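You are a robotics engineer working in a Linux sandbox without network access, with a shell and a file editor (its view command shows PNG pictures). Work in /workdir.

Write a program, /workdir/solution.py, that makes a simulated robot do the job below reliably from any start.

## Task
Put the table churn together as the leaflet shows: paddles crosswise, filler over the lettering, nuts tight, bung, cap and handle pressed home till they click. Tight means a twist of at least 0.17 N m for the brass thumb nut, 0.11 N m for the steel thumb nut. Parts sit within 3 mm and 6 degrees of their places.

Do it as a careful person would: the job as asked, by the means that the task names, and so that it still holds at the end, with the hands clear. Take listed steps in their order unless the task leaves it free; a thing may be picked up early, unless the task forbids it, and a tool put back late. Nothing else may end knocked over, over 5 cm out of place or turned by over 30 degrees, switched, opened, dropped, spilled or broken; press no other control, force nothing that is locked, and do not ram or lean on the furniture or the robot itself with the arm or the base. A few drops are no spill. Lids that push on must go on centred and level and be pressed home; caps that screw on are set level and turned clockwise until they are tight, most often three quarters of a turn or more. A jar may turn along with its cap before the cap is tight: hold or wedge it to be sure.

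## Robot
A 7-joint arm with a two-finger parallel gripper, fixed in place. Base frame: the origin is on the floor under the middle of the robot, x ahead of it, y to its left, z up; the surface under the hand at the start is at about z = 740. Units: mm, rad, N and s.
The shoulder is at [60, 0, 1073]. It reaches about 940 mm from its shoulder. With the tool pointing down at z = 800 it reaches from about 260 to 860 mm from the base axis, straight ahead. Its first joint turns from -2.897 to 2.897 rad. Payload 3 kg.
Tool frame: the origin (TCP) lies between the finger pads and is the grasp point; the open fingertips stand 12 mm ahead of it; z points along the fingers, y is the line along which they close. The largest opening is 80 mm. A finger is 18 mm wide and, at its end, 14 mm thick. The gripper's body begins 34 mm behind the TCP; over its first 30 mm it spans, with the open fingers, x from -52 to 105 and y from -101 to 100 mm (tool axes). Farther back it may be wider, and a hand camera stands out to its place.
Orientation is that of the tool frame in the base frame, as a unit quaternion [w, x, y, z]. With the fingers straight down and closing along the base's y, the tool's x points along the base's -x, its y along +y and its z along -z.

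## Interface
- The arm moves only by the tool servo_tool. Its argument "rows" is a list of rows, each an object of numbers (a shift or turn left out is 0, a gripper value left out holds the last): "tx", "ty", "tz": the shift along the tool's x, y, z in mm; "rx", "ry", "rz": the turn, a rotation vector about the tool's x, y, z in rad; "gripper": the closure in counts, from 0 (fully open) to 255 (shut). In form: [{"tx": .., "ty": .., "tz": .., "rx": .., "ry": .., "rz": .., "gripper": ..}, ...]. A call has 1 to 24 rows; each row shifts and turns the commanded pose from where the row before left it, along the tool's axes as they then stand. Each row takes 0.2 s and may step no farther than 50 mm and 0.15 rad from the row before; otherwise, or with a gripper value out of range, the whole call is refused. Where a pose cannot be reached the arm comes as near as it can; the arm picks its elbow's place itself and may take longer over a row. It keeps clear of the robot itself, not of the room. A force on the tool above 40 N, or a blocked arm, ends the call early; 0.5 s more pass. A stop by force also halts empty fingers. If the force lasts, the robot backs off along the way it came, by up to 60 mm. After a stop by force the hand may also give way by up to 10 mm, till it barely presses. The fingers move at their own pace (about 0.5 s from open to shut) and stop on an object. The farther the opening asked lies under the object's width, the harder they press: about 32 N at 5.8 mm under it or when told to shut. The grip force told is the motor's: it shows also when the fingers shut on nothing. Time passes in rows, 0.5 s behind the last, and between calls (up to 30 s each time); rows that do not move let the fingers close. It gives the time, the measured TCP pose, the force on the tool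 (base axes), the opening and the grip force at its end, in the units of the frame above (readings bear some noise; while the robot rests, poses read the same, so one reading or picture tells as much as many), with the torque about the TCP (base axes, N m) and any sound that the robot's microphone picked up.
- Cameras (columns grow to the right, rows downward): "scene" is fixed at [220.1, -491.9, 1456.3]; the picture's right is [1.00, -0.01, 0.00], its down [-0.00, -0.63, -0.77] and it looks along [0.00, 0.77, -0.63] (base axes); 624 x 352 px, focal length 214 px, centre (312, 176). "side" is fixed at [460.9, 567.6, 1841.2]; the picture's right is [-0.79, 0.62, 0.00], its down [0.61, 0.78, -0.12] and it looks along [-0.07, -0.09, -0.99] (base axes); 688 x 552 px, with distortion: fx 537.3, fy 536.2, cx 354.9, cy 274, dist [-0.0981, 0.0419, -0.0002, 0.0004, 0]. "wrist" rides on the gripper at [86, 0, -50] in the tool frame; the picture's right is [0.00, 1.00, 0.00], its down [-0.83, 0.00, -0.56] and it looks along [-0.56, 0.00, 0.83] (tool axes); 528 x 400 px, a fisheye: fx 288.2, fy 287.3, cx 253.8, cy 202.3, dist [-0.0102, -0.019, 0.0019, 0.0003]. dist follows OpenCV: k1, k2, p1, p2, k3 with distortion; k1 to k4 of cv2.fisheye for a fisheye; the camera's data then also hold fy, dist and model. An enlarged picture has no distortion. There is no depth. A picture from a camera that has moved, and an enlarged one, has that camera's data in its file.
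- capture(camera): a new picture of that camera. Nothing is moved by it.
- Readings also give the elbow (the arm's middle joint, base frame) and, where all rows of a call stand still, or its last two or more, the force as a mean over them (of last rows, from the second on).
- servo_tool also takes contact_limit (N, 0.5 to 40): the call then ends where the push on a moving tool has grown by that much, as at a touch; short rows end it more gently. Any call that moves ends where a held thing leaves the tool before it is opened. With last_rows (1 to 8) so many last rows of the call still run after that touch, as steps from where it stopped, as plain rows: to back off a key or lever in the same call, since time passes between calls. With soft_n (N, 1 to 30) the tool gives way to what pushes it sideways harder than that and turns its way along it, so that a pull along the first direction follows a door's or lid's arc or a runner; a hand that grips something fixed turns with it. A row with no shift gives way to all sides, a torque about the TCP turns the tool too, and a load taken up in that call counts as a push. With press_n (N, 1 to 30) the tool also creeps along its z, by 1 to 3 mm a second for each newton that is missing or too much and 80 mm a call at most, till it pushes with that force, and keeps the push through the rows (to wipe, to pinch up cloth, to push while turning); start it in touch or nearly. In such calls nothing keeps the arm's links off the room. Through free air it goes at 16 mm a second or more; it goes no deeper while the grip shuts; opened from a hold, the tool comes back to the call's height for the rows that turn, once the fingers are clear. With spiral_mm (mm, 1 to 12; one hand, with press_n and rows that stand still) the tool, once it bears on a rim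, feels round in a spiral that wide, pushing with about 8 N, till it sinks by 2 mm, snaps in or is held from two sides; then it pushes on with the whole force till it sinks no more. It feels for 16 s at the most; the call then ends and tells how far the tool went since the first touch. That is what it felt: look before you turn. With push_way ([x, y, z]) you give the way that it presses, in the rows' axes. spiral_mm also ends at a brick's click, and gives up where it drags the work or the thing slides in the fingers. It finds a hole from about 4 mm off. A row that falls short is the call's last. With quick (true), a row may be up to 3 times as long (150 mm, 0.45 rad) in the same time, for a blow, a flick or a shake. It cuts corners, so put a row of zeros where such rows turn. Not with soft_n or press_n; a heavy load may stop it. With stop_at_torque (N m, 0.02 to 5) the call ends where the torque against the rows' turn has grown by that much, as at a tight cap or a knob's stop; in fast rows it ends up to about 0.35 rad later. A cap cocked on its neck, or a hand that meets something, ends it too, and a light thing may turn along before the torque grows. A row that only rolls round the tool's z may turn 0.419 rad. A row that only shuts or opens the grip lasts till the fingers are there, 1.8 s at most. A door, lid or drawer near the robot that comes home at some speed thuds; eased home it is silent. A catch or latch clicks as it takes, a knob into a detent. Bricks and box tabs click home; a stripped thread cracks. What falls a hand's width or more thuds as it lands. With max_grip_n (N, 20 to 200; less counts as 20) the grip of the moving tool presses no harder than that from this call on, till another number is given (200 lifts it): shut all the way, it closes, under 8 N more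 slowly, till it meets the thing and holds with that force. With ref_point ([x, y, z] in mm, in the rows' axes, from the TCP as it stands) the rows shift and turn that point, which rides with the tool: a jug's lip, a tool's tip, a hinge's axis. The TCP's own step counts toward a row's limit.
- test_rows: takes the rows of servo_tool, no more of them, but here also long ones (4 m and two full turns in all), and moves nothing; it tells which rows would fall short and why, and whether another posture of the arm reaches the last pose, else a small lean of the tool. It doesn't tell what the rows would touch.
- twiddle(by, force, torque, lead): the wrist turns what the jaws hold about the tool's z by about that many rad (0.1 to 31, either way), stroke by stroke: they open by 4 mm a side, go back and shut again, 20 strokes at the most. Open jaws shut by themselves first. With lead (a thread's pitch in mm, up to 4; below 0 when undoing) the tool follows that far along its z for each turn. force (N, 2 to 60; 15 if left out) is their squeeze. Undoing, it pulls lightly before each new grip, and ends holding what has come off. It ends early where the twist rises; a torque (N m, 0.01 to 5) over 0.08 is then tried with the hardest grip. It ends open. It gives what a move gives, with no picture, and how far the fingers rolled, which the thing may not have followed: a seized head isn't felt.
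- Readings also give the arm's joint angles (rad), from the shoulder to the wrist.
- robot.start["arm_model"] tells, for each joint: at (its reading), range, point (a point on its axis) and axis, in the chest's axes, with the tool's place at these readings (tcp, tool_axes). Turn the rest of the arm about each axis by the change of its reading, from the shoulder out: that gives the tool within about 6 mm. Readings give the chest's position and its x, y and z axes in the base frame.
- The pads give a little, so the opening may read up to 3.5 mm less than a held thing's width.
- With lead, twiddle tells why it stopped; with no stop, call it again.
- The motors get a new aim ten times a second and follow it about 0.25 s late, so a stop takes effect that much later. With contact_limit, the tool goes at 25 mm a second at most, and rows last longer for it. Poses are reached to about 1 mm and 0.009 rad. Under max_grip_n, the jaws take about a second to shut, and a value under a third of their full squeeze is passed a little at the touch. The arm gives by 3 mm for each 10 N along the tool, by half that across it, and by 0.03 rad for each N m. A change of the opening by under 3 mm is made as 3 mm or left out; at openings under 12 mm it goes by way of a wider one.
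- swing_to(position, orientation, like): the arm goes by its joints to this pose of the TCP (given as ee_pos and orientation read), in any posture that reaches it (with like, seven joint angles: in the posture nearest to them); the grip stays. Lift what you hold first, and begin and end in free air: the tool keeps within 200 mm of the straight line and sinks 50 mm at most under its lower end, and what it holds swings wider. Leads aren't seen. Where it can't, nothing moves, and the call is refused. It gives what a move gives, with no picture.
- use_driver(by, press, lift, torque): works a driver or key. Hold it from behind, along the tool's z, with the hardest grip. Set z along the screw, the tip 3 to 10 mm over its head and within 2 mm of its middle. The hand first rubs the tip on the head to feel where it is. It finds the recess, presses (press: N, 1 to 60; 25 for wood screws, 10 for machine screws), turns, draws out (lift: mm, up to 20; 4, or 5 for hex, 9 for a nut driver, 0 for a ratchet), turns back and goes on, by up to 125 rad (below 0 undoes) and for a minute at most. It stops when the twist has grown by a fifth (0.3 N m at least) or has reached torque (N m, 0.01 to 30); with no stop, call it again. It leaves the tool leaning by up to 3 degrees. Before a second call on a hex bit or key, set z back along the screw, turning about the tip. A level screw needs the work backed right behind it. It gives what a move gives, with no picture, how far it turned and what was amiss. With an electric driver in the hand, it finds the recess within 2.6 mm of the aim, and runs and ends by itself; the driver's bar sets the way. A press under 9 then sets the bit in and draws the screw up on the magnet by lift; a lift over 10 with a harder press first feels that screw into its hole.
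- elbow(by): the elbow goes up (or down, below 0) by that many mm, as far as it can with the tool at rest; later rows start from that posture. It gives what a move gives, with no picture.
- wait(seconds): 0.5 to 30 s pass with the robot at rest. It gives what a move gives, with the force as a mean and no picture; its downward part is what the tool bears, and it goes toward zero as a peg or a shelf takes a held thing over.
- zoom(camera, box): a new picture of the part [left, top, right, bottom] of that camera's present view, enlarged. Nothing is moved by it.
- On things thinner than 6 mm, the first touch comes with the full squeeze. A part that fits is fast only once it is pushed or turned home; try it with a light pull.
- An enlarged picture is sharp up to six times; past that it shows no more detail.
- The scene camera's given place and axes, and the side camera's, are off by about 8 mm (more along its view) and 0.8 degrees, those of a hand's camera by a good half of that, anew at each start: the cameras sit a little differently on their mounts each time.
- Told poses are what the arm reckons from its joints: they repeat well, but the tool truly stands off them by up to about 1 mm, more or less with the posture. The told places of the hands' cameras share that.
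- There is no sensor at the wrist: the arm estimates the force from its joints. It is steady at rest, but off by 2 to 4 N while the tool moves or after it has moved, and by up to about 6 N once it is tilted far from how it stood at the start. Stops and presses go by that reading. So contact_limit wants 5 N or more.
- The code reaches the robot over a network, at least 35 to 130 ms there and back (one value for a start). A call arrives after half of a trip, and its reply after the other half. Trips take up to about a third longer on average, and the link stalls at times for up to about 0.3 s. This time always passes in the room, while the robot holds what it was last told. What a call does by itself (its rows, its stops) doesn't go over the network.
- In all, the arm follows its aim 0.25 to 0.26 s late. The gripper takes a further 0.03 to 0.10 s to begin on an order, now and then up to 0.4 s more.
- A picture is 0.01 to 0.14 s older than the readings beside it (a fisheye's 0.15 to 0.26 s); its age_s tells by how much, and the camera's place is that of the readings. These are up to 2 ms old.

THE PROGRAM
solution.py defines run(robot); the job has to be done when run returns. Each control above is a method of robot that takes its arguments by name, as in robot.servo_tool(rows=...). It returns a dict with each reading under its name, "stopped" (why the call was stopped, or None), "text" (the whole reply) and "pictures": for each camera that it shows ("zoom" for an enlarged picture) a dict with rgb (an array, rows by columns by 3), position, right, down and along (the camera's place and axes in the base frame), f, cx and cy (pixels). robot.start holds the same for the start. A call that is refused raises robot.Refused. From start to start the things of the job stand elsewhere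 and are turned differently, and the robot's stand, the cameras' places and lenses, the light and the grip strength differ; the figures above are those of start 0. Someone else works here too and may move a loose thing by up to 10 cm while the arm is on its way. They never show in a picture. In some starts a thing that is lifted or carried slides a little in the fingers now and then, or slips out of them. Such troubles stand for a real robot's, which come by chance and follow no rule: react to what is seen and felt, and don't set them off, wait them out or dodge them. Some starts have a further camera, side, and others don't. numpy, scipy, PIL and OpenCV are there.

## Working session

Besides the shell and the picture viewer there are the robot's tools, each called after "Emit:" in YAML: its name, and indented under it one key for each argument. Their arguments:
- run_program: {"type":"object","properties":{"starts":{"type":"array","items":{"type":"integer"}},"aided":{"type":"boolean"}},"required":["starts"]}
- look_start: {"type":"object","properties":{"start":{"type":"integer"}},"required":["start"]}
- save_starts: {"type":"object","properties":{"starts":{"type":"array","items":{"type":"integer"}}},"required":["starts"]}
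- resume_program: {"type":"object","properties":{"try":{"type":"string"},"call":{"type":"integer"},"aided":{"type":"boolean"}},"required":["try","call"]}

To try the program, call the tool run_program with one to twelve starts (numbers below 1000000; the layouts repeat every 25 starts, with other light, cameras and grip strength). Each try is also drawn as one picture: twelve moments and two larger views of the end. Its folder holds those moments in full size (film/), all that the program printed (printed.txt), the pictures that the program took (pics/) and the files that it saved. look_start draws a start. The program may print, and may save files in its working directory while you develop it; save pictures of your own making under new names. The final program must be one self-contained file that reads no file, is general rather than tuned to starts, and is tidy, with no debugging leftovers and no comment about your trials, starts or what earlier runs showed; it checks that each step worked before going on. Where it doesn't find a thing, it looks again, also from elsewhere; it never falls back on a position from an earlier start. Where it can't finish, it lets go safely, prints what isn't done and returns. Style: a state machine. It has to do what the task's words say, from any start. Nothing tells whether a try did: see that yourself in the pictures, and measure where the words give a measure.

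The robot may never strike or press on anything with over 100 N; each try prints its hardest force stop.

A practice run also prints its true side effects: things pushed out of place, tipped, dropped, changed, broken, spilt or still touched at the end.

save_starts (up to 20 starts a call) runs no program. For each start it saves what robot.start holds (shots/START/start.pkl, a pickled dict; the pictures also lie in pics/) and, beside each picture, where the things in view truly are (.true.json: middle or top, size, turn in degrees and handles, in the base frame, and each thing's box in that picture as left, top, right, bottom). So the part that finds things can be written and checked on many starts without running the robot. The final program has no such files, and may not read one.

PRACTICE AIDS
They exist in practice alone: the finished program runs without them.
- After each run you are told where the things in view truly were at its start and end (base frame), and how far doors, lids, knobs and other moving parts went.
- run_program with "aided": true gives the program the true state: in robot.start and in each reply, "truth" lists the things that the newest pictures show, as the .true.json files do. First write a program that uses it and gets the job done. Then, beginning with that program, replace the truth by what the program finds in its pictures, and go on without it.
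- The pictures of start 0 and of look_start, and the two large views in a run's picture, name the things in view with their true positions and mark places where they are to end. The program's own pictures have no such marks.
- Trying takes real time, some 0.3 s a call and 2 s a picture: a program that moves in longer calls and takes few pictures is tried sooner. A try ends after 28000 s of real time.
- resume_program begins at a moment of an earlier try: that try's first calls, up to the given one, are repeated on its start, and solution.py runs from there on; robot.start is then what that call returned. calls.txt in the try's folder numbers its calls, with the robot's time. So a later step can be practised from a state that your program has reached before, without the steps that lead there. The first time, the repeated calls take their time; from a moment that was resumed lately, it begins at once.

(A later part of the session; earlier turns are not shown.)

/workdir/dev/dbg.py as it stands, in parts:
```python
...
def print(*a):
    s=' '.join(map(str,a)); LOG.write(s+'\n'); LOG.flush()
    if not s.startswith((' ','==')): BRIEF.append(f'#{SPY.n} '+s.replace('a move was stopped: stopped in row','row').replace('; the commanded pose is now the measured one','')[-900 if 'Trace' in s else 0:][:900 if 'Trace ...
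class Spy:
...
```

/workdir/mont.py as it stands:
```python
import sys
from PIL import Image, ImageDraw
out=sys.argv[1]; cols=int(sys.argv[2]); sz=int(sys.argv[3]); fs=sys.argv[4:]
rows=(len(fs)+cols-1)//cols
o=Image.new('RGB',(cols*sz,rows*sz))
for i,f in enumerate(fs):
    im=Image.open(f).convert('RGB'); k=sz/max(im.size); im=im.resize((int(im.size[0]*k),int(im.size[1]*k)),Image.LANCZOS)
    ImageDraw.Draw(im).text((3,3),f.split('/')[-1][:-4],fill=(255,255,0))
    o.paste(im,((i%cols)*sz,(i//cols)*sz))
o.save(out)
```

```bash
cd /workdir/runs; grep -n "^==\|^[a-zA-Z]\|proud\|check \[\|churn \|snap\|torque" 026_start6/log.txt | sed 's/stopped in row/row/; s/F=.*w=/w=/' | cut -c1-150 | sed -n 1,140p
```

```text
1:== survey [spindle] call 0 t=0 wall=0
5:   patch#50 A=84 [337. 580.] ('churn spindle', 40) [ 0.08  0.16 -0.45] steel nut=0.13/t0.0 cap=0.10/t0.0 brass nut=0.09/t0.0 0.2s
6:== study_crock [spindle] call 66 t=133 wall=144
9:== pick [spindle] call 76 t=158 wall=164
13:== mount [spindle] call 84 t=178 wall=181
17:   proud [0.1 0.4 0.3]
19:== secure [spindle] call 97 t=203 wall=213
20:== check [spindle] call 97 t=203 wall=213
22:   churn True
24:   check [ 0.1  1.2 -0. ] 3.8 0.27
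25:== pick [first paddle] call 102 t=211 wall=221
29:== mount [first paddle] call 110 t=228 wall=234
34:   proud [ 2.4 -2.2 78.5]
36:== secure [first paddle] call 124 t=262 wall=276
37:== check [first paddle] call 124 t=262 wall=276
39:   churn True
41:   check [ 0.1 -4.7  1. ] 3.8 0.61
42:== pick [collar] call 129 t=269 wall=283
46:== mount [collar] call 137 t=284 wall=294
51:   proud [-0.6  0.5 60.5]
53:== secure [collar] call 151 t=315 wall=336
54:== check [collar] call 151 t=315 wall=336
56:   churn False
58:   check [-1.1 -4.3  0.3] 4.0 0.53
59:== pick [second paddle] call 155 t=321 wall=342
63:== mount [second paddle] call 163 t=337 wall=354
70:   proud [-0.1 -0.9 36.3]
72:== secure [second paddle] call 177 t=371 wall=401
73:== check [second paddle] call 177 t=371 wall=401
75:   churn True
77:   check [-1.6 -4.   1.2] 4.0 0.68
78:== pick [lid] call 182 t=379 wall=408
82:== mount [lid] call 190 t=395 wall=421
94:lid: the part does not go on
95:== recover [lid] call 207 t=488 wall=625
98:== mount [lid] call 212 t=500 wall=646
110:lid: the part does not go on
111:== recover [lid] call 229 t=592 wall=849
114:== mount [lid] call 234 t=603 wall=868
115:lid: the seat is out of reach
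116:== recover [lid] call 234 t=603 wall=868
123:== pick [lid] call 247 t=629 wall=898
127:== mount [lid] call 255 t=641 wall=909
137:   proud [-1.5 -0.  -2. ]
139:== secure [lid] call 272 t=706 wall=1017
140:== check [lid] call 272 t=706 wall=1017
142:   churn True
144:   check [ 0. -0.  0.] 0.0 0.64
145:== pick [first brass nut] call 279 t=721 wall=1029
149:== mount [first brass nut] call 287 t=739 wall=1042
155:   proud [-0.5 -1.1  6.2]
157:== secure [first brass nut] call 301 t=764 wall=1075
176:== check [first brass nut] call 323 t=850 wall=1190
178:   churn True
180:   check [-1.7  1.8  0.9] 0.2 0.59
181:== pick [second brass nut] call 328 t=857 wall=1197
185:== mount [second brass nut] call 336 t=872 wall=1209
190:   proud [-0.5  0.6  6.2]
192:== secure [second brass nut] call 348 t=894 wall=1236
211:   #377 twiddle {'by': 2.0, 'force': 25.0, 'torque': 0.1955, 'lead': 0.05}  p=[354.3, 443.7, 874.8] w=34.6 {'fingers rolled': 0.489, 'strokes': 2}
212:   #379 twiddle {'by': 2.0, 'force': 25.0, 'torque': 0.2465, 'lead': 0.05}  p=[354.7, 442.7, 875.3] w=34.6 {'fingers rolled': 0.035, 'strokes': 2}
215:   #393 twiddle {'by': 2.0, 'force': 25.0, 'torque': 0.1955, 'lead': 0.05}  p=[497.7, 506.8, 875.2] w=34.6 {'fingers rolled': 1.588, 'strokes': 3}
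216:   #395 twiddle {'by': 2.0, 'force': 25.0, 'torque': 0.2465, 'lead': 0.05}  p=[498.2, 505.8, 876.2] w=34.6 {'fingers rolled': 0.192, 'strokes': 2}
217:== check [second brass nut] call 396 t=1115 wall=1553
219:   churn True
221:   check [-0.   0.   0.6] 0.2 0.62
222:== pick [bung] call 402 t=1124 wall=1561
226:== mount [bung] call 410 t=1141 wall=1574
232:   proud [ 0.6 -1.8  4.2]
234:== secure [bung] call 426 t=1171 wall=1647
238:   #432 servo_tool {'press_n': 18.0}  p=[440.6, 439.8, 876.3] w=0.0 {'heard': 'snap'} 
240:== check [bung] call 434 t=1188 wall=1679
242:   churn True
244:   check [ 0.3  0.6 -0.6] 0.8 0.57
245:== pick [pinion] call 440 t=1196 wall=1687
249:== mount [pinion] call 449 t=1213 wall=1702
255:   proud [-0.3  0.4  0.6]
257:== secure [pinion] call 464 t=1244 wall=1759
258:== check [pinion] call 464 t=1244 wall=1759
260:   churn True
262:   check [-0.8  0.3 -0.1] 1.2 0.65
263:== pick [cap] call 469 t=1252 wall=1767
267:== mount [cap] call 477 t=1268 wall=1780
273:   proud [0.4 0.6 1.7]
275:== secure [cap] call 489 t=1290 wall=1814
279:   #495 servo_tool {'press_n': 18.0}  p=[428.6, 474.6, 917.8] w=0.0 {'heard': 'snap'} 
281:== check [cap] call 497 t=1309 wall=1847
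283:   churn True
285:   check [-0.2 -0.5  0.9] 0.1 0.56
286:== pick [wheel] call 502 t=1316 wall=1854
290:== mount [wheel] call 511 t=1336 wall=1872
295:   proud [-0.5 -0.1  0.2]
297:== secure [wheel] call 525 t=1363 wall=1932
298:== check [wheel] call 525 t=1363 wall=1932
300:   churn True
302:   check [-0.2 -0.2 -0.1] 0.2 0.57
303:== pick [steel nut] call 530 t=1371 wall=1940
307:== mount [steel nut] call 538 t=1386 wall=1954
312:   proud [-0.2 -0.   7.5]
314:== secure [steel nut] call 551 t=1408 wall=1992
341:   #593 twiddle {'by': 1.2000000000000002, 'force': 25.0, 'torque': 0.1265, 'lead': 0.05}  p=[410.0, 516.7, 898.6] w=31.9 {'fingers rolled': 0.035
342:   #595 twiddle {'by': 1.2000000000000002, 'force': 25.0, 'torque': 0.1595, 'lead': 0.05}  p=[410.8, 515.0, 897.8] w=31.9 {'fingers rolled': 0.035
343:== check [steel nut] call 596 t=1605 wall=2444
345:   churn False
347:   check [-4.7  1.5  1.9] 0.8 0.52
348:== restage [handle] call 602 t=1614 wall=2453
356:== pick [handle] call 619 t=1648 wall=2488
360:== mount [handle] call 626 t=1661 wall=2500
364:handle: the churn is not where it was seen
365:== recover [handle] call 632 t=1669 wall=2513
369:== mount [handle] call 637 t=1679 wall=2530
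374:   proud [ 0.2 -0.4 -0.1]
376:== secure [handle] call 649 t=1705 wall=2573
379:   #654 servo_tool {'press_n': 12.0}  p=[427.3, 498.1, 940.3] w=0.0 {'heard': 'snap'} 
381:== check [handle] call 656 t=1722 wall=2601
383:   churn True
385:   check [-1.4 -0.2 -1.2] 0.6 0.67
386:== finish [handle] call 661 t=1730 wall=2608
389:The churn is put together.
```

View /workdir/runs/026_start6/film.png

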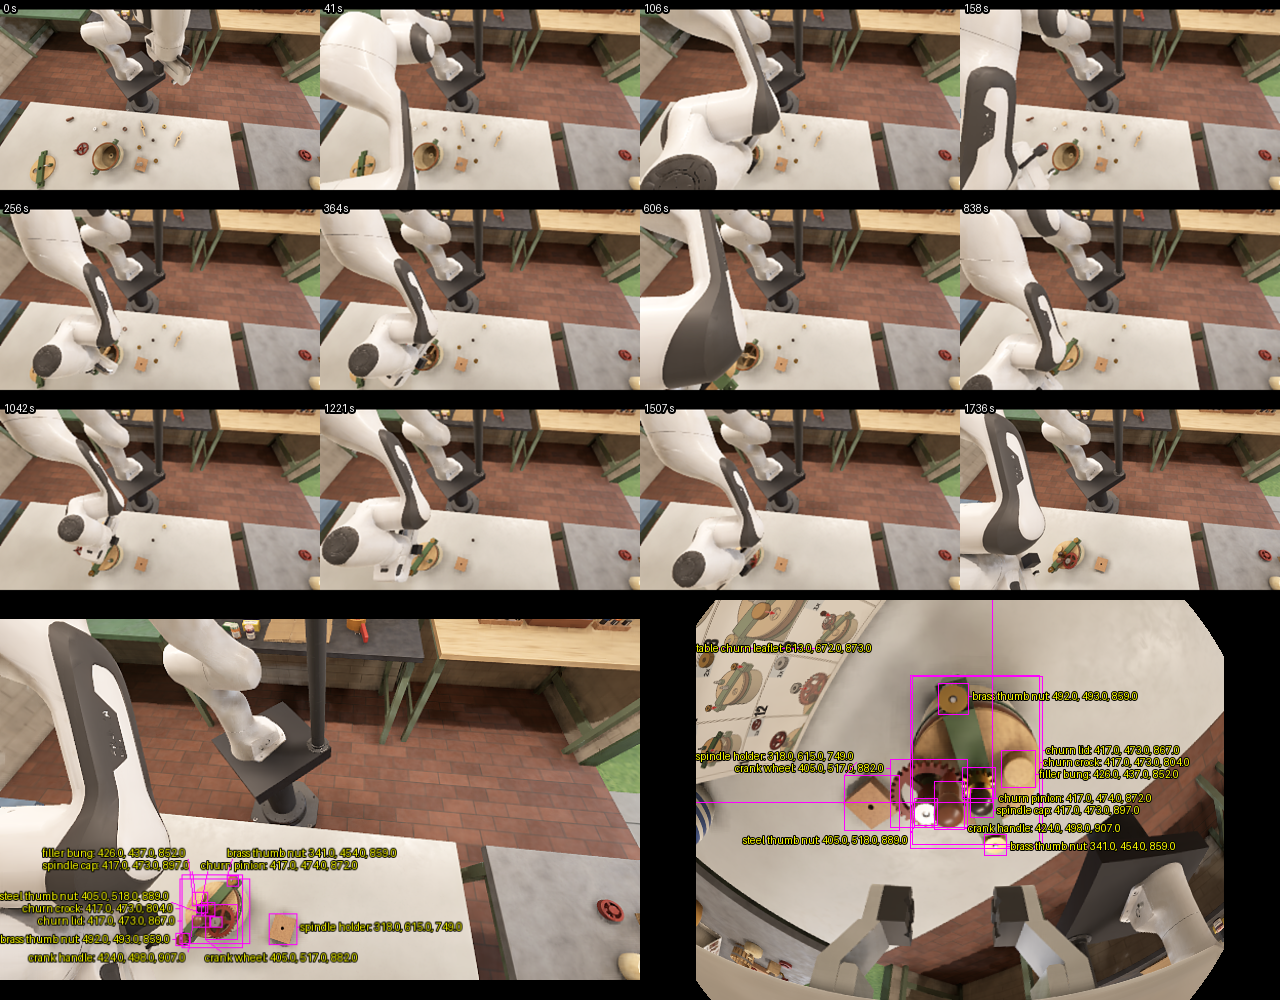

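```bash
cd /workdir/runs; f(){ sed -n "$2" $1/log.txt | sed 's/stopped in row/row/; s/servo_tool//; s/; the commanded pose.*//' | cut -c1-${3:-210}; }; f 026_start6 '13,24p;82,110p;127,138p' 260
```

```text
== mount [spindle] call 84 t=178 wall=181
   fit#89 spindle 0.71 [453.03 489.01 878.96] yaw 23.8 tilt 0.2 (0.1s)
   held True [  -0.77   -0.   -127.63] yaw -90.1 tilt 0.1 rot [-0.002  0.001  0.001] moved [ 0.08  0.04 -0.21]
   fit#87 crock 0.56 [424.71 476.88 739.79] yaw 23.6 tilt 0.1 (0.3s)
   proud [0.1 0.4 0.3]
   #96   [194] p=[424.9, 478.3, 875.7] F=[-1.0, 1.1, 3.3] M=[-0.15, -0.28, -0.07] w=19.0  
== secure [spindle] call 97 t=203 wall=213
== check [spindle] call 97 t=203 wall=213
   fit#100 crock 0.58 [424.27 476.83 739.87] yaw 24.0 tilt 0.3 (0.3s)
   churn True
   fit#100 spindle 0.27 [424.45 478.01 747.86] yaw 20.3 tilt 1.0 (0.1s)
   check [ 0.1  1.2 -0. ] 3.8 0.27
== mount [lid] call 190 t=395 wall=421
   fit#195 lid 0.63 [474.34 552.11 916.92] yaw 23.4 tilt 0.2 (0.1s)
   held True [ 30.3   -0.2  -22.15] yaw 0.0 tilt 0.5 rot [ 0.003 -0.002  0.   ] moved [-0.49 -0.19  0.46]
   fit#193 crock 0.61 [424.41 476.63 739.77] yaw 23.5 tilt 0.1 (0.3s)
   #200  {'contact_limit': 7.0}  p=[397.1, 465.1, 913.8] F=[-0.2, 0.5, -0.2] M=[-0.11, -0.17, -0.04] w=25.8  row 16: TOUCH
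   #201  {'press_n': 8.0, 'spiral_mm': 4.0, 'push_way': [0.006344536343485594, -0.010947827696803216, 0.9999199427590728]}  p=[396.1, 465.3, 913.3] F=[0.0, 0.7, 5.7] M=[0.02, -0.2, -0.04] w=25.8 {'the tool went since the first touch': [-1.4, -0.8, 0.1]} 
   #202  {'contact_limit': 7.0}  p=[396.5, 464.8, 911.9] F=[-1.1, -0.3, 1.8] M=[-0.03, -0.08, -0.01] w=25.9  row 6: TOUCH
   #203  {'press_n': 8.0, 'spiral_mm': 4.0, 'push_way': [0.013472293847918993, -0.015563097907996627, 0.9997881211946769]}  p=[394.2, 461.5, 904.6] F=[0.0, 0.6, 9.1] M=[0.13, -0.39, 0.03] w=25.9 {'the tool went since the first touch': [-2.4, -3.2, -3.6]} 
   #204  {'contact_limit': 7.0}  p=[394.1, 461.9, 903.8] F=[-0.5, 0.0, 0.5] M=[-0.01, -0.25, -0.02] w=25.9  row 6: TOUCH
   #205  {'press_n': 8.0, 'spiral_mm': 4.0, 'push_way': [0.03203152791267471, -0.018234069171153236, 0.9993205191233896]}  p=[391.9, 460.4, 904.1] F=[1.3, 0.6, 9.6] M=[0.11, -0.17, 0.05] w=25.9 {'the tool went since the first touch': [-1.5, -0.8, 0.0]} 
   #206  {'contact_limit': 7.0}  p=[392.3, 461.1, 903.9] F=[0.9, 2.1, 2.9] M=[-0.22, -0.06, 0.13] w=25.9  row 7: TOUCH
   #207  {'press_n': 8.0, 'spiral_mm': 4.0, 'push_way': [0.027770799323796145, -0.017013192781153562, 0.999469526286974]}  p=[391.3, 459.5, 904.2] F=[-0.6, -0.9, 7.3] M=[0.28, -0.28, 0.01] w=25.9 {'the tool went since the first touch': [-0.8, -0.2, -0.2]} 
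lid: the part does not go on
== recover [lid] call 207 t=488 wall=625
   #208 wait {'seconds': 1.5}  p=[391.3, 459.4, 904.2] F=[-0.7, -0.9, 7.2] M=[0.28, -0.28, 0.02] w=25.9  
   fit#212 crock 0.77 [424.33 476.76 740.5 ] yaw 23.5 tilt 0.1 (0.2s)
== mount [lid] call 212 t=500 wall=646
   fit#217 lid 0.46 [515.49 461.31 925.42] yaw 23.3 tilt 12.7 (0.1s)
   held True [ 33.01  -0.07 -14.87] yaw -0.1 tilt 12.7 rot [-0.013 -0.22   0.002] moved [-2.71  0.13 -7.28]
   fit#215 crock 0.54 [424.38 476.58 739.54] yaw 23.5 tilt 0.2 (0.3s)
   #222  {'contact_limit': 7.0}  p=[397.9, 465.3, 912.8] F=[-0.6, 1.7, -0.8] M=[-0.23, -0.08, 0.08] w=25.9  row 15: TOUCH
   #223  {'press_n': 8.0, 'spiral_mm': 4.0, 'push_way': [-0.21761465209966674, 0.00041416110867127653, 0.9760346774895432]}  p=[397.2, 464.9, 912.8] F=[0.2, 2.1, 6.8] M=[-0.05, -0.13, 0.11] w=25.9 {'the tool went since the first touch': [-1.0, -0.3, 0.0]} 
   #224  {'contact_limit': 7.0}  p=[397.9, 465.5, 912.8] F=[-1.8, -1.7, 0.7] M=[0.18, -0.19, 0.11] w=25.9  row 6: TOUCH
   #225  {'press_n': 8.0, 'spiral_mm': 4.0, 'push_way': [-0.2104968654888019, -0.004132718621414587, 0.9775857968772795]}  p=[396.8, 463.4, 912.7] F=[0.4, 1.5, 4.9] M=[-0.02, -0.1, 0.06] w=25.9 {'the tool went since the first touch': [-1.0, -0.1, 0.0]} 
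   #226  {'contact_limit': 7.0}  p=[396.7, 463.2, 912.8] F=[1.4, 1.1, 1.0] M=[-0.13, 0.07, -0.01] w=25.9  row 4: TOUCH
   #227  {'press_n': 8.0, 'spiral_mm': 4.0, 'push_way': [-0.2140540346094891, 0.0034413639152409276, 0.9768157591285073]}  p=[395.3, 462.1, 912.6] F=[0.1, 1.6, 6.5] M=[0.06, -0.08, 0.03] w=25.9 {'the tool went since the first touch': [-1.0, -1.1, -0.3]} 
   #228  {'contact_limit': 7.0}  p=[395.6, 463.4, 912.9] F=[0.5, 1.5, -0.4] M=[-0.19, -0.04, 0.01] w=25.9  row 5: TOUCH
   #229  {'press_n': 8.0, 'spiral_mm': 4.0, 'push_way': [-0.21110432580163982, -0.0022344802731031482, 0.9774609816896755]}  p=[395.8, 462.6, 913.1] F=[-0.6, 2.6, 4.7] M=[-0.12, -0.26, 0.09] w=25.8 {'the tool went since the first touch': [-0.6, 0.0, 0.1]} 
lid: the part does not go on
== mount [lid] call 255 t=641 wall=909
   fit#260 lid 0.64 [473.49 553.06 916.98] yaw 23.6 tilt 2.2 (0.2s)
   held True [ 30.03  -0.06 -22.95] yaw -0.0 tilt 2.6 rot [-0.003  0.044  0.002] moved [0.07 0.46 1.95]
   fit#258 crock 0.60 [424.31 476.57 739.6 ] yaw 23.5 tilt 0.2 (0.3s)
   #265  {'contact_limit': 7.0}  p=[395.9, 464.4, 913.4] F=[0.1, 0.8, 2.2] M=[-0.1, -0.04, -0.06] w=25.9  row 18: TOUCH
   #266  {'press_n': 8.0, 'spiral_mm': 4.0, 'push_way': [0.04901954901054762, -9.401447822964676e-05, 0.9987978148634888]}  p=[395.3, 464.4, 912.8] F=[-1.3, 0.9, 7.8] M=[0.01, -0.29, 0.02] w=25.9 {'the tool went since the first touch': [-0.6, 0.1, -0.1]} 
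   #267  {'contact_limit': 7.0}  p=[395.2, 464.4, 909.2] F=[-1.0, -1.1, 1.6] M=[0.03, -0.08, 0.07] w=25.9  row 9: TOUCH
   #268  {'press_n': 8.0, 'spiral_mm': 4.0, 'push_way': [0.05331500076441218, -0.0011391240136335162, 0.9985770942145494]}  p=[390.4, 465.4, 888.8] F=[0.3, 0.0, 1.3] M=[-0.06, 0.01, 0.09] w=25.9 {'the tool went since the first touch': [-3.8, 1.3, -20.3]} row 3
   #269  {'contact_limit': 7.0}  p=[390.6, 465.4, 888.8] F=[-1.0, 0.7, -0.3] M=[-0.13, -0.14, 0.08] w=25.9  row 5: TOUCH
   #270  {'press_n': 8.0, 'spiral_mm': 4.0, 'push_way': [0.008157200594341754, 0.009871032638801397, 0.9999180080352124]}  p=[395.5, 464.6, 860.4] F=[1.2, 0.0, 0.6] M=[-0.13, 0.09, 0.03] w=25.9 {'the tool went since the first touch': [4.7, -0.9, -28.4]} row 3:
   proud [-1.5 -0.  -2. ]
   #271   [143] p=[395.6, 464.6, 860.6] F=[0.9, -0.9, 2.8] M=[-0.01, -0.01, 0.03] w=34.9  
```

```bash
cd /workdir/runs; f(){ sed -n "$2" $1/log.txt | sed 's/stopped in row/row/; s/servo_tool//; s/; the commanded pose.*//' | cut -c1-${3:-210}; }; n=$(grep -n "== mount \[lid" 026_start4/log.txt | head -1 | cut -d: -f1); f 026_start4 "$((n-5)),$((n+18))p" 260;  n=$(grep -n "== mount \[first brass" 026_start3/log.txt | head -1 | cut -d: -f1); echo; f 026_start3 "$n,$((n+85))p" 175
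```

```text
   check [-2.  -2.8  0. ] 3.3 0.73
== pick [lid] call 241 t=505 wall=522
   #242   [143] p=[391.6, 399.5, 1017.3] F=[0.5, -0.6, 1.1] M=[0.18, -0.13, -0.09] w=35.5  
   fit#245 lid 0.72 [687.68 249.18 740.02] yaw -108.7 tilt 0.0 (0.2s)
   #248   [255] p=[678.5, 220.7, 761.6] F=[-0.9, -1.4, 0.9] M=[0.33, -0.12, 0.09] w=25.9  
== mount [lid] call 249 t=520 wall=534
   fit#254 lid 0.69 [292.97 433.59 917.15] yaw -41.9 tilt 0.8 (0.1s)
   held True [ 30.17  -0.15 -21.57] yaw 179.9 tilt 0.4 rot [-0.    -0.01  -0.005] moved [-0.32 -0.24  0.08]
   fit#252 crock 0.61 [382.04 419.99 739.28] yaw -41.2 tilt 0.2 (0.3s)
   #259  {'contact_limit': 7.0}  p=[405.0, 400.6, 913.3] F=[-1.5, 0.0, -1.3] M=[-0.21, -0.06, -0.08] w=25.9  row 16: TOUCH
   #260  {'press_n': 8.0, 'spiral_mm': 4.0, 'push_way': [-0.0037466188866017345, 0.0014049820824756502, 0.9999919944040884]}  p=[404.3, 400.9, 913.3] F=[0.0, -0.7, 5.4] M=[0.33, -0.02, -0.01] w=25.9 {'the tool went since the first touch': [-0.7, 0.3, 0.0]} 
   #261  {'contact_limit': 7.0}  p=[404.2, 400.0, 908.6] F=[-0.3, 0.0, -0.6] M=[0.07, -0.25, -0.05] w=25.9  row 8: TOUCH
   #262  {'press_n': 8.0, 'spiral_mm': 4.0, 'push_way': [-0.002341627431064589, 0.005151580348342097, 0.999983988872266]}  p=[403.0, 400.3, 908.5] F=[-0.3, -0.1, 6.9] M=[0.47, -0.2, -0.16] w=25.9 {'the tool went since the first touch': [-1.1, -0.2, 0.1]} 
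   #263  {'contact_limit': 7.0}  p=[402.6, 400.5, 908.4] F=[1.3, 0.5, 0.6] M=[-0.04, 0.03, -0.26] w=25.9  row 4: TOUCH
   #264  {'press_n': 8.0, 'spiral_mm': 4.0, 'push_way': [-0.002335981312149504, 0.005151958784329728, 0.9999840001279994]}  p=[401.1, 399.9, 908.4] F=[-1.2, 1.0, 6.2] M=[0.04, -0.02, -0.02] w=25.9 {'the tool went since the first touch': [-1.2, -0.4, 0.1]} 
   #265  {'contact_limit': 7.0}  p=[401.3, 400.4, 908.2] F=[-1.2, -0.1, -1.3] M=[-0.01, -0.16, -0.14] w=25.9  row 6: TOUCH
   #266  {'press_n': 8.0, 'spiral_mm': 4.0, 'push_way': [-0.001173447306318724, 0.002572788216749911, 0.9999960018831131]}  p=[401.7, 399.1, 908.4] F=[-0.1, -0.3, 6.4] M=[0.41, 0.22, -0.03] w=25.9 {'the tool went since the first touch': [0.8, -0.5, 0.1]} 
lid: the part does not go on
== recover [lid] call 266 t=612 wall=720
   #267 wait {'seconds': 1.5}  p=[401.7, 399.0, 908.4] F=[-0.1, -0.4, 6.4] M=[0.42, 0.22, -0.03] w=25.9  
   fit#271 crock 0.41 [381.68 420.23 739.28] yaw -36.7 tilt 0.2 (0.1s)
   fit#271 crock 0.37 [381.56 420.2  739.27] yaw -67.6 tilt 0.2 (0.9s)
lid: the churn is not found
== recover [lid] call 271 t=622 wall=739

== mount [first brass nut] call 312 t=636 wall=684
   #314    p=[326.2, 353.1, 923.4] F=[0.4, -0.2, -1.9] M=[0.07, 0.01, 0.02] w=0.0 {'heard': 'thud'} row 6: the held thing left the tool
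first brass nut: a move was stopped: row 6: the held thing left the tool
== recover [first brass nut] call 314 t=640 wall=688
   #315 wait {'seconds': 1.5}  p=[326.2, 353.0, 923.4] F=[-0.1, -0.4, -2.0] M=[0.08, -0.03, -0.02] w=0.0  
   #316   [156] p=[326.2, 353.0, 923.4] F=[-0.1, -0.4, -2.2] M=[0.08, -0.01, -0.03] w=31.0  
== survey [first brass nut] call 317 t=646 wall=691
   #318   [0] p=[326.0, 352.8, 1000.0] F=[-1.1, 0.4, -3.1] M=[0.03, -0.01, 0.0] w=79.9  
   #320 swing_to {'q': [1.234, 0.134, -0.112, 1.958, -0.555, 1.229, -1.133]}  p=[381.1, 467.4, 1059.0] F=[-0.2, -0.4, -2.0] M=[0.24, -0.08, -0.05] w=79.9  
   fit#347 lid 0.65 [478.35 274.44 840.41] yaw 3.0 tilt 0.0 (0.2s)
   patch#350 A=272 [826. 414.] ('brass thumb nut', 168) [ 0.03  0.05 -0.32] brass nut=0.30/t1.6 0.4s
   patch#353 A=124 [850. 440.] ('brass thumb nut', 191) [ 0.06  0.1  -0.42] brass nut=0.13/t1.6 0.4s
   patch#356 A=1856 [583. 584.] ('spindle cap', 138) [ 0.25  0.06 -0.39] brass nut=0.25/t1.6 0.5s
   patch#358 A=2616 [613. 688.] ('spindle cap', 237) [ 0.53  0.07 -1.07] brass nut=0.23/t1.6 0.6s
   patch#361 A=2204 [515. 647.] ('spindle holder', 137) [ 0.47  0.05 -0.98] brass nut=0.22/t1.5 0.6s
   patch#364 A=456 [178. 398.] ('brass thumb nut', 2) [ 0.22  0.6  -0.43] brass nut=0.45/t0.0 0.4s
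== pick [first brass nut] call 364 t=728 wall=760
   #365   [156] p=[207.3, 339.8, 1044.0] F=[0.8, 1.2, -2.7] M=[-0.01, 0.09, -0.07] w=31.4  
   fit#368 brass nut 0.46 [178.66 394.62 737.52] yaw 0.0 tilt 0.0 (0.1s)
   #371   [255] p=[179.2, 394.4, 755.7] F=[1.5, 0.6, -2.9] M=[0.04, 0.15, 0.12] w=21.8  
== mount [first brass nut] call 372 t=743 wall=771
   fit#378 brass nut 0.51 [558.15 247.78 885.78] yaw -86.9 tilt 0.3 (0.2s)
   held True [  0.73   0.04 -18.93] yaw -89.8 tilt 0.4 rot [-0.    -0.003 -0.   ] moved [-0.52 -0.6   0.74]
   fit#376 lid 0.63 [478.4  273.54 839.91] yaw 3.0 tilt 0.1 (0.3s)
   proud [-0.   0.1  1.9]
   #384   [156] p=[555.7, 278.1, 871.3] F=[0.9, -0.2, -1.9] M=[0.15, 0.06, 0.25] w=30.7  
== secure [first brass nut] call 385 t=766 wall=798
   #386   [153] p=[555.4, 278.1, 906.3] F=[1.6, 1.1, -0.9] M=[-0.06, 0.14, 0.17] w=30.7  
   #389  {'contact_limit': 5}  p=[556.6, 277.4, 874.5] F=[1.0, 0.0, -2.8] M=[0.22, 0.18, 0.22] w=30.7  row 6: TOUCH
   #391   [255, 153] p=[557.3, 278.2, 875.6] F=[0.6, 1.2, -1.9] M=[-0.17, 0.17, 0.01] w=32.4  
   #392   [255, 153] p=[556.3, 277.7, 875.6] F=[0.6, 0.1, -1.2] M=[0.16, 0.19, 0.02] w=31.7  
   #393   [255, 153] p=[556.3, 278.1, 875.9] F=[1.6, 1.5, -1.5] M=[-0.08, 0.32, 0.08] w=32.2  
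   #394   [255, 153] p=[557.2, 277.9, 875.7] F=[1.0, 1.9, -2.8] M=[-0.06, 0.13, 0.12] w=31.9  
   #395   [255, 153] p=[556.7, 278.0, 875.9] F=[0.9, 0.0, -3.0] M=[0.16, 0.08, 0.23] w=32.2  
   #396   [255, 153] p=[556.4, 278.5, 876.0] F=[0.1, -0.9, -2.0] M=[0.22, 0.12, 0.1] w=31.7  
   #397   [255, 153] p=[556.7, 277.8, 875.6] F=[1.4, -0.6, -2.5] M=[0.2, 0.09, -0.08] w=32.4  
   #398   [255, 153] p=[557.0, 278.1, 875.1] F=[0.3, -0.3, -2.9] M=[0.2, 0.15, 0.11] w=31.7  
   #399   [255, 153] p=[556.6, 277.8, 875.5] F=[0.2, 0.2, -2.3] M=[0.07, -0.19, 0.21] w=32.4  
   #400   [255, 153] p=[557.3, 278.1, 876.3] F=[0.9, 0.3, -1.6] M=[0.18, 0.44, -0.14] w=31.7  
   #401   [255, 153] p=[556.5, 277.7, 875.4] F=[1.5, 0.2, -2.1] M=[0.14, 0.34, 0.0] w=31.4  
   #402   [255, 153] p=[556.3, 278.6, 876.0] F=[0.9, -1.4, -2.0] M=[0.4, 0.14, 0.08] w=31.4  
   #403   [255, 153] p=[556.7, 278.0, 875.5] F=[-0.6, 1.4, -1.9] M=[0.08, -0.13, -0.15] w=31.7  
   #404   [255, 153] p=[556.8, 277.9, 875.9] F=[0.5, 0.7, -1.9] M=[-0.06, 0.0, -0.06] w=32.2  
   #405   [255, 153] p=[557.4, 278.0, 875.9] F=[1.0, 0.7, -0.1] M=[0.03, 0.11, 0.13] w=31.7  
   #406   [255, 153] p=[556.2, 277.9, 875.3] F=[1.3, 1.2, -3.1] M=[-0.05, 0.3, 0.12] w=32.2  
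== check [first brass nut] call 407 t=851 wall=894
   fit#410 lid 0.65 [478.71 274.37 839.85] yaw 2.7 tilt 0.2 (0.3s)
   churn True
   fit#410 brass nut 0.52 [556.34 277.93 848.99] yaw -87.2 tilt 0.6 (0.3s)
   check [-0.7 -0.5 -2.7] 0.6 0.52
== pick [second brass nut] call 412 t=859 wall=901
   #413   [156] p=[557.4, 236.3, 991.2] F=[-0.8, 0.3, -1.7] M=[-0.03, 0.05, -0.02] w=32.2  
   fit#416 brass nut 0.63 [659.04 435.14 739.63] yaw 0.0 tilt 0.0 (0.1s)
   #419   [255] p=[659.4, 434.7, 755.4] F=[1.3, -0.2, -1.8] M=[0.08, 0.3, 0.11] w=21.8  
== mount [second brass nut] call 420 t=874 wall=912
   fit#426 brass nut 0.70 [401.38 240.3  885.5 ] yaw -57.2 tilt 0.6 (0.2s)
   held True [ -0.15  -0.12 -15.4 ] yaw -60.0 tilt 0.2 rot [0.    0.004 0.   ] moved [ 0.58 -0.24 -0.46]
   fit#424 lid 0.59 [479.1  273.94 840.24] yaw 3.0 tilt 0.0 (0.4s)
   #431  {'contact_limit': 7.0}  p=[400.5, 270.2, 873.2] F=[0.4, 0.7, 0.1] M=[0.04, 0.14, 0.18] w=21.8  row 17: TOUCH
   proud [-0.1  0.   6. ]
   #432   [156] p=[400.5, 270.2, 873.2] F=[0.8, 0.9, -1.1] M=[0.11, 0.11, 0.16] w=31.0  
== secure [second brass nut] call 433 t=896 wall=937
   #434   [153] p=[400.4, 270.6, 908.5] F=[2.1, 0.2, -2.0] M=[0.12, 0.3, 0.02] w=31.0  
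   #437  {'contact_limit': 5}  p=[401.1, 270.6, 874.3] F=[1.1, 0.3, -0.3] M=[0.09, 0.2, 0.17] w=30.7  row 6: TOUCH
   #439   [255, 153] p=[400.0, 269.9, 875.2] F=[0.1, -1.2, -2.2] M=[0.06, 0.1, 0.13] w=31.9  
   #440   [255, 153] p=[400.9, 269.9, 875.5] F=[0.7, 1.8, -2.3] M=[-0.07, 0.04, 0.04] w=31.9  
   #441   [255, 153] p=[400.8, 270.2, 876.3] F=[-0.3, 0.2, -3.2] M=[0.19, 0.0, 0.09] w=31.7  
   #442   [255, 153] p=[400.2, 270.1, 874.6] F=[-1.8, -0.6, -2.4] M=[0.18, -0.22, 0.1] w=31.7  
   #443   [255, 153] p=[400.1, 270.2, 875.5] F=[1.6, -0.9, -0.8] M=[0.28, 0.06, 0.0] w=31.7  
   #444   [255, 153] p=[401.3, 269.5, 875.7] F=[0.4, -0.7, -3.3] M=[0.17, 0.02, 0.09] w=31.9  
   #445   [255, 153] p=[399.8, 270.5, 875.3] F=[0.9, -0.1, -1.3] M=[0.13, 0.2, 0.06] w=31.9  
   #446   [255, 153] p=[401.3, 269.5, 875.9] F=[0.5, -0.1, -2.4] M=[0.05, 0.15, 0.03] w=31.7  
   #447   [255, 153] p=[399.9, 270.1, 875.5] F=[0.2, -0.8, -0.8] M=[0.25, 0.05, 0.02] w=32.4  
   #448   [255, 153] p=[401.0, 270.2, 875.1] F=[0.8, 0.4, -1.3] M=[0.13, 0.16, 0.16] w=32.4  
   #449   [255, 153] p=[400.2, 270.6, 876.0] F=[1.0, -0.1, -1.4] M=[0.03, 0.18, 0.17] w=32.4  
   #450   [255, 153] p=[400.4, 269.5, 875.7] F=[1.3, 0.6, -0.2] M=[0.05, 0.24, 0.16] w=31.7  
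   #451   [255, 153] p=[401.2, 269.7, 874.9] F=[0.1, -0.3, -2.6] M=[0.07, 0.02, 0.01] w=31.7  
   #452   [255, 153] p=[400.1, 270.1, 875.6] F=[0.1, 1.2, -1.5] M=[0.05, -0.01, 0.13] w=32.4  
   #453   [255, 153] p=[400.1, 270.1, 876.1] F=[0.1, 0.6, -1.9] M=[0.05, 0.07, 0.06] w=32.4  
   #454   [255, 153] p=[401.6, 269.6, 875.4] F=[-0.6, -0.6, -1.3] M=[0.14, 0.07, 0.16] w=32.4  
   #462 twiddle {'by': 2.0, 'force': 25.0, 'torque': 0.1955, 'lead': 0.05}  p=[400.8, 270.3, 874.9] F=[0.1, 0.8, -2.2] M=[0.17, 0.05, 0.06] w=34.6 {'fingers rolled': 0.035, 's
   #464 twiddle {'by': 2.0, 'force': 25.0, 'torque': 0.2465, 'lead': 0.05}  p=[400.6, 270.3, 875.2] F=[-0.8, -0.7, -1.6] M=[0.11, 0.04, -0.04] w=34.6 {'fingers rolled': 1.03, 
   #466   [153] p=[400.4, 270.1, 904.9] F=[0.3, -1.7, -1.6] M=[0.36, 0.04, 0.09] w=31.4  
   #471  {'contact_limit': 5}  p=[558.3, 278.6, 875.2] F=[1.8, -0.4, -1.3] M=[0.18, 0.16, 0.07] w=31.4  row 8: TOUCH
second brass nut: the nut does not get tight
== recover [second brass nut] call 504 t=1252 wall=1509
```

```bash
cd /workdir; r=runs/026_start3; python3 mont.py pics/m.png 4 440 $r/p0364.jpg $r/f0368_brass.jpg $r/f0378_brass.jpg $r/f0410_brass.jpg runs/026_start6/f0100_spindle.jpg runs/026_start6/f0193_crock.jpg runs/026_start6/f0599_lid.jpg runs/026_start6/f0629_lid.jpg || ls runs/026_start6/f06* runs/026_start6/f059*
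```

```text
runs/026_start6/f0600_lid.jpg
runs/026_start6/f0600_steel.jpg
runs/026_start6/f0602_lid.jpg
runs/026_start6/f0602_steel.jpg
runs/026_start6/f0606_handle.jpg
runs/026_start6/f0613_handle.jpg
runs/026_start6/f0622_handle.jpg
runs/026_start6/f0629_lid.jpg
runs/026_start6/f0631_handle.jpg
runs/026_start6/f0632_lid.jpg
runs/026_start6/f0637_lid.jpg
runs/026_start6/f0640_lid.jpg
runs/026_start6/f0640_wheel.jpg
runs/026_start6/f0642_handle.jpg
runs/026_start6/f0643_lid.jpg
runs/026_start6/f0643_wheel.jpg
runs/026_start6/f0659_handle.jpg
runs/026_start6/f0659_lid.jpg
runs/026_start6/f0661_handle.jpg
runs/026_start6/f0661_lid.jpgTraceback (most recent call last):
  File "/workdir/mont.py", line 7, in <module>
    im=Image.open(f).convert('RGB'); k=sz/max(im.size); im=im.resize((int(im.size[0]*k),int(im.size[1]*k)),Image.LANCZOS)
       ~~~~~~~~~~^^^
    fp = builtins.open(filename, "rb")
FileNotFoundError: [Errno 2] No such file or directory: 'runs/026_start6/f0599_lid.jpg'
ls: cannot access 'runs/026_start6/f059*': No such file or directory
```

View /workdir/pics/m.png

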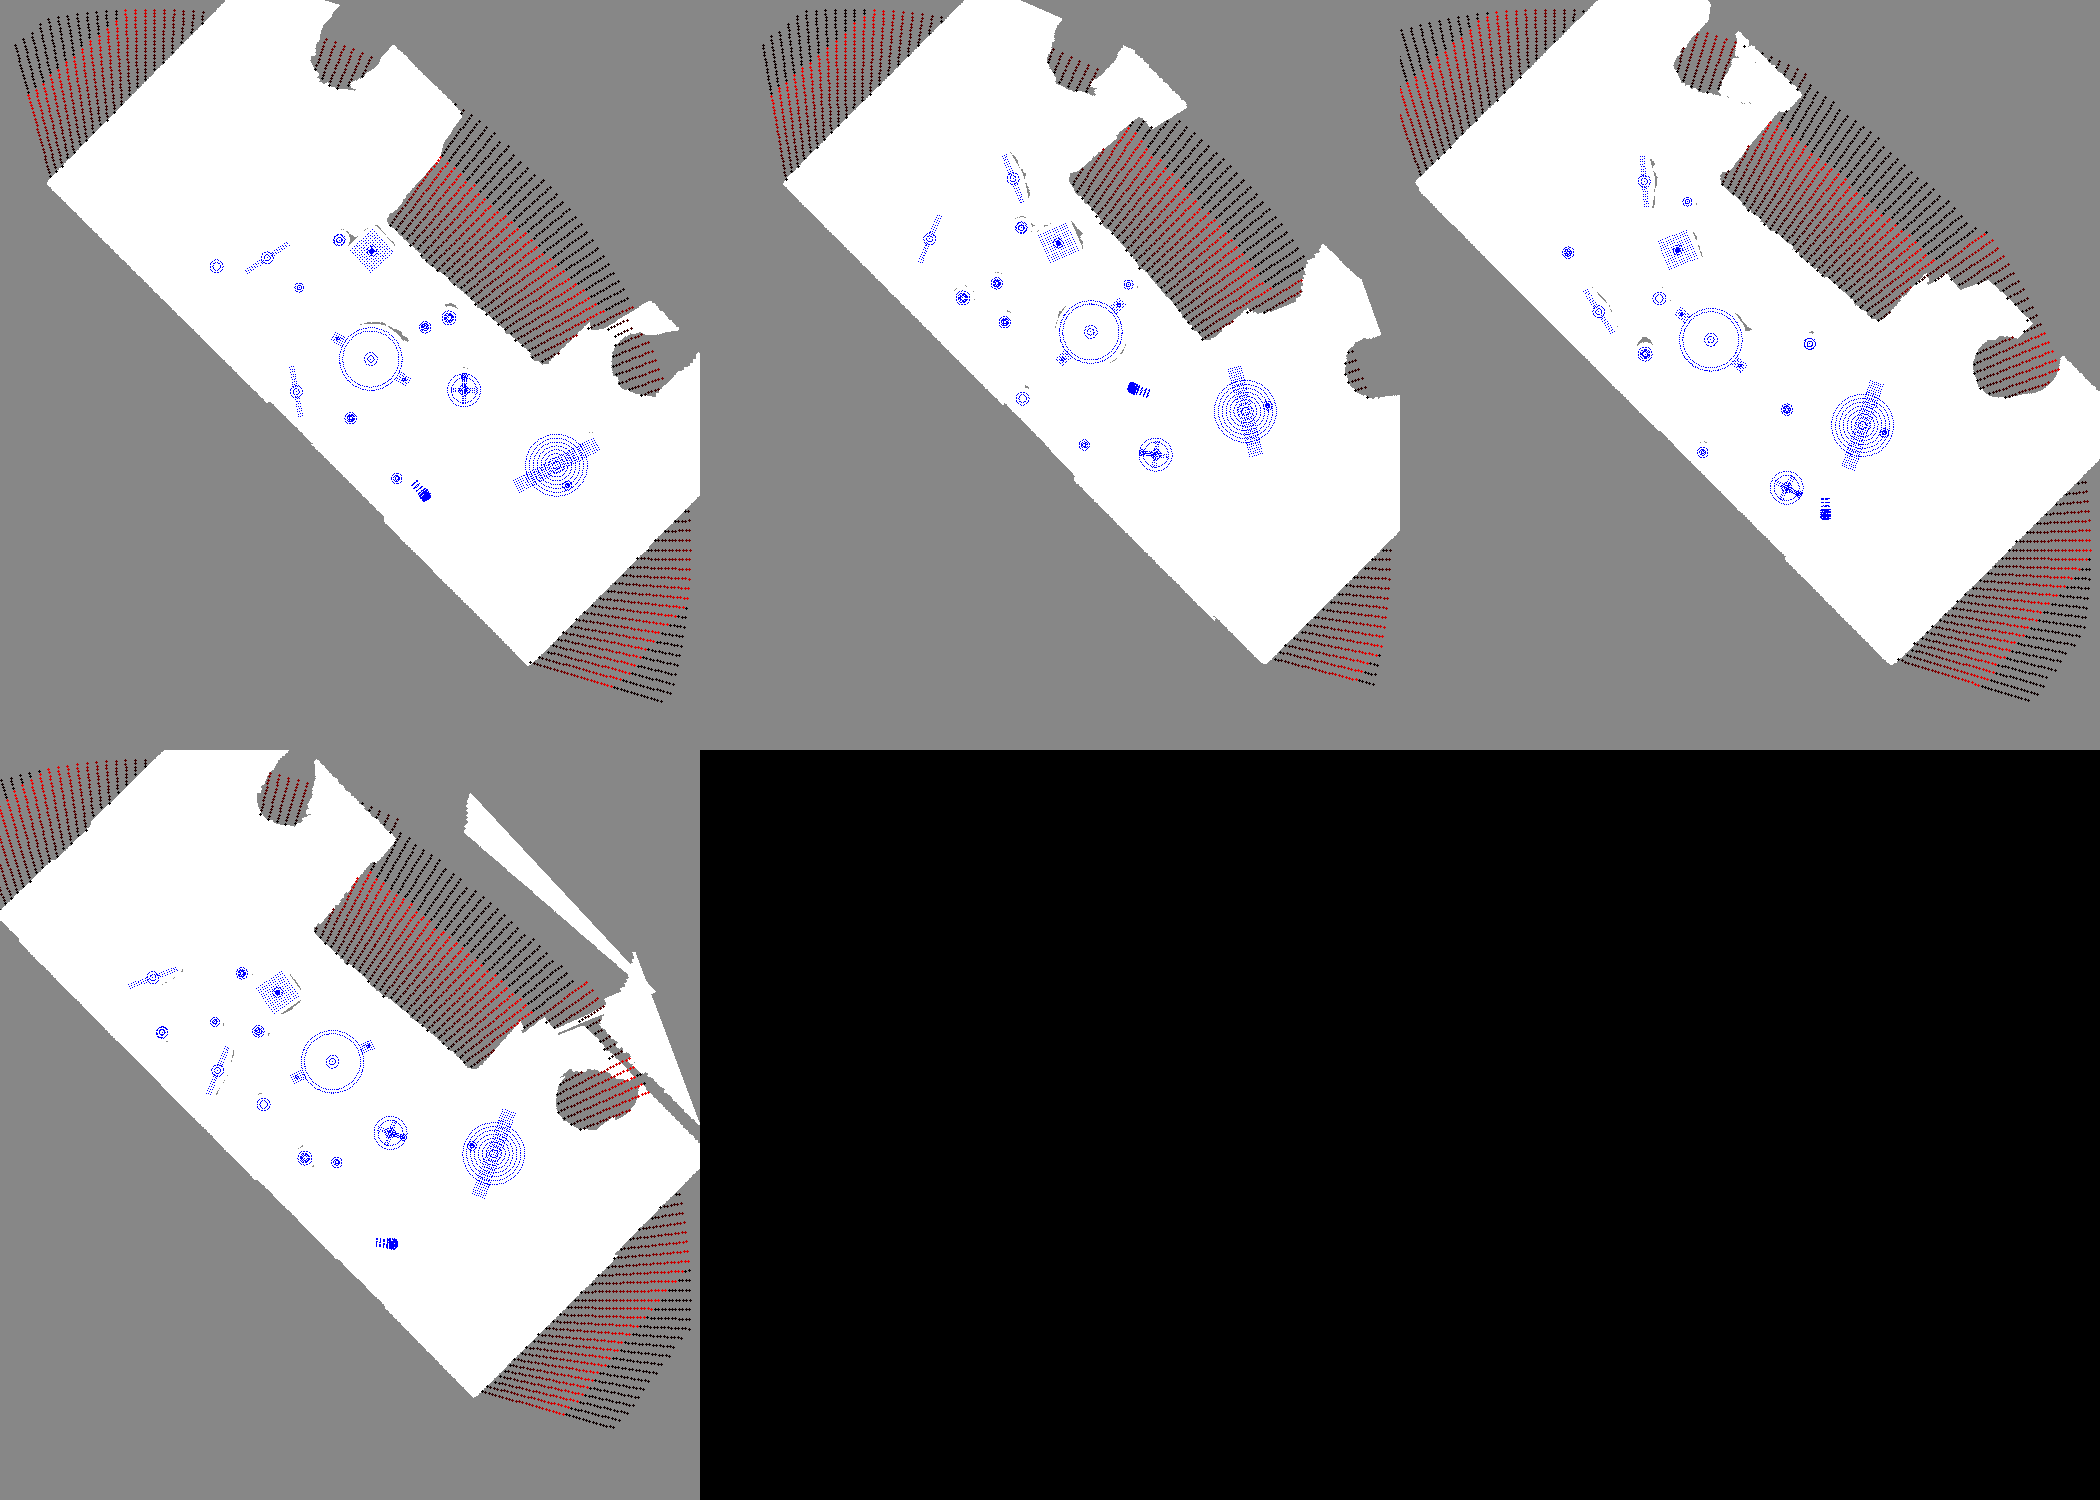

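```bash
cd /workdir; r=runs/026_start3; python3 mont.py pics/m.png 4 400 $r/p0364.jpg $r/f0368_brass.jpg $r/f0378_brass.jpg $r/f0410_brass.jpg runs/026_start6/f0100_spindle.jpg runs/026_start6/f0193_crock.jpg runs/026_start6/f0600_lid.jpg runs/026_start6/f0629_lid.jpg
```

```text
(no output)
```

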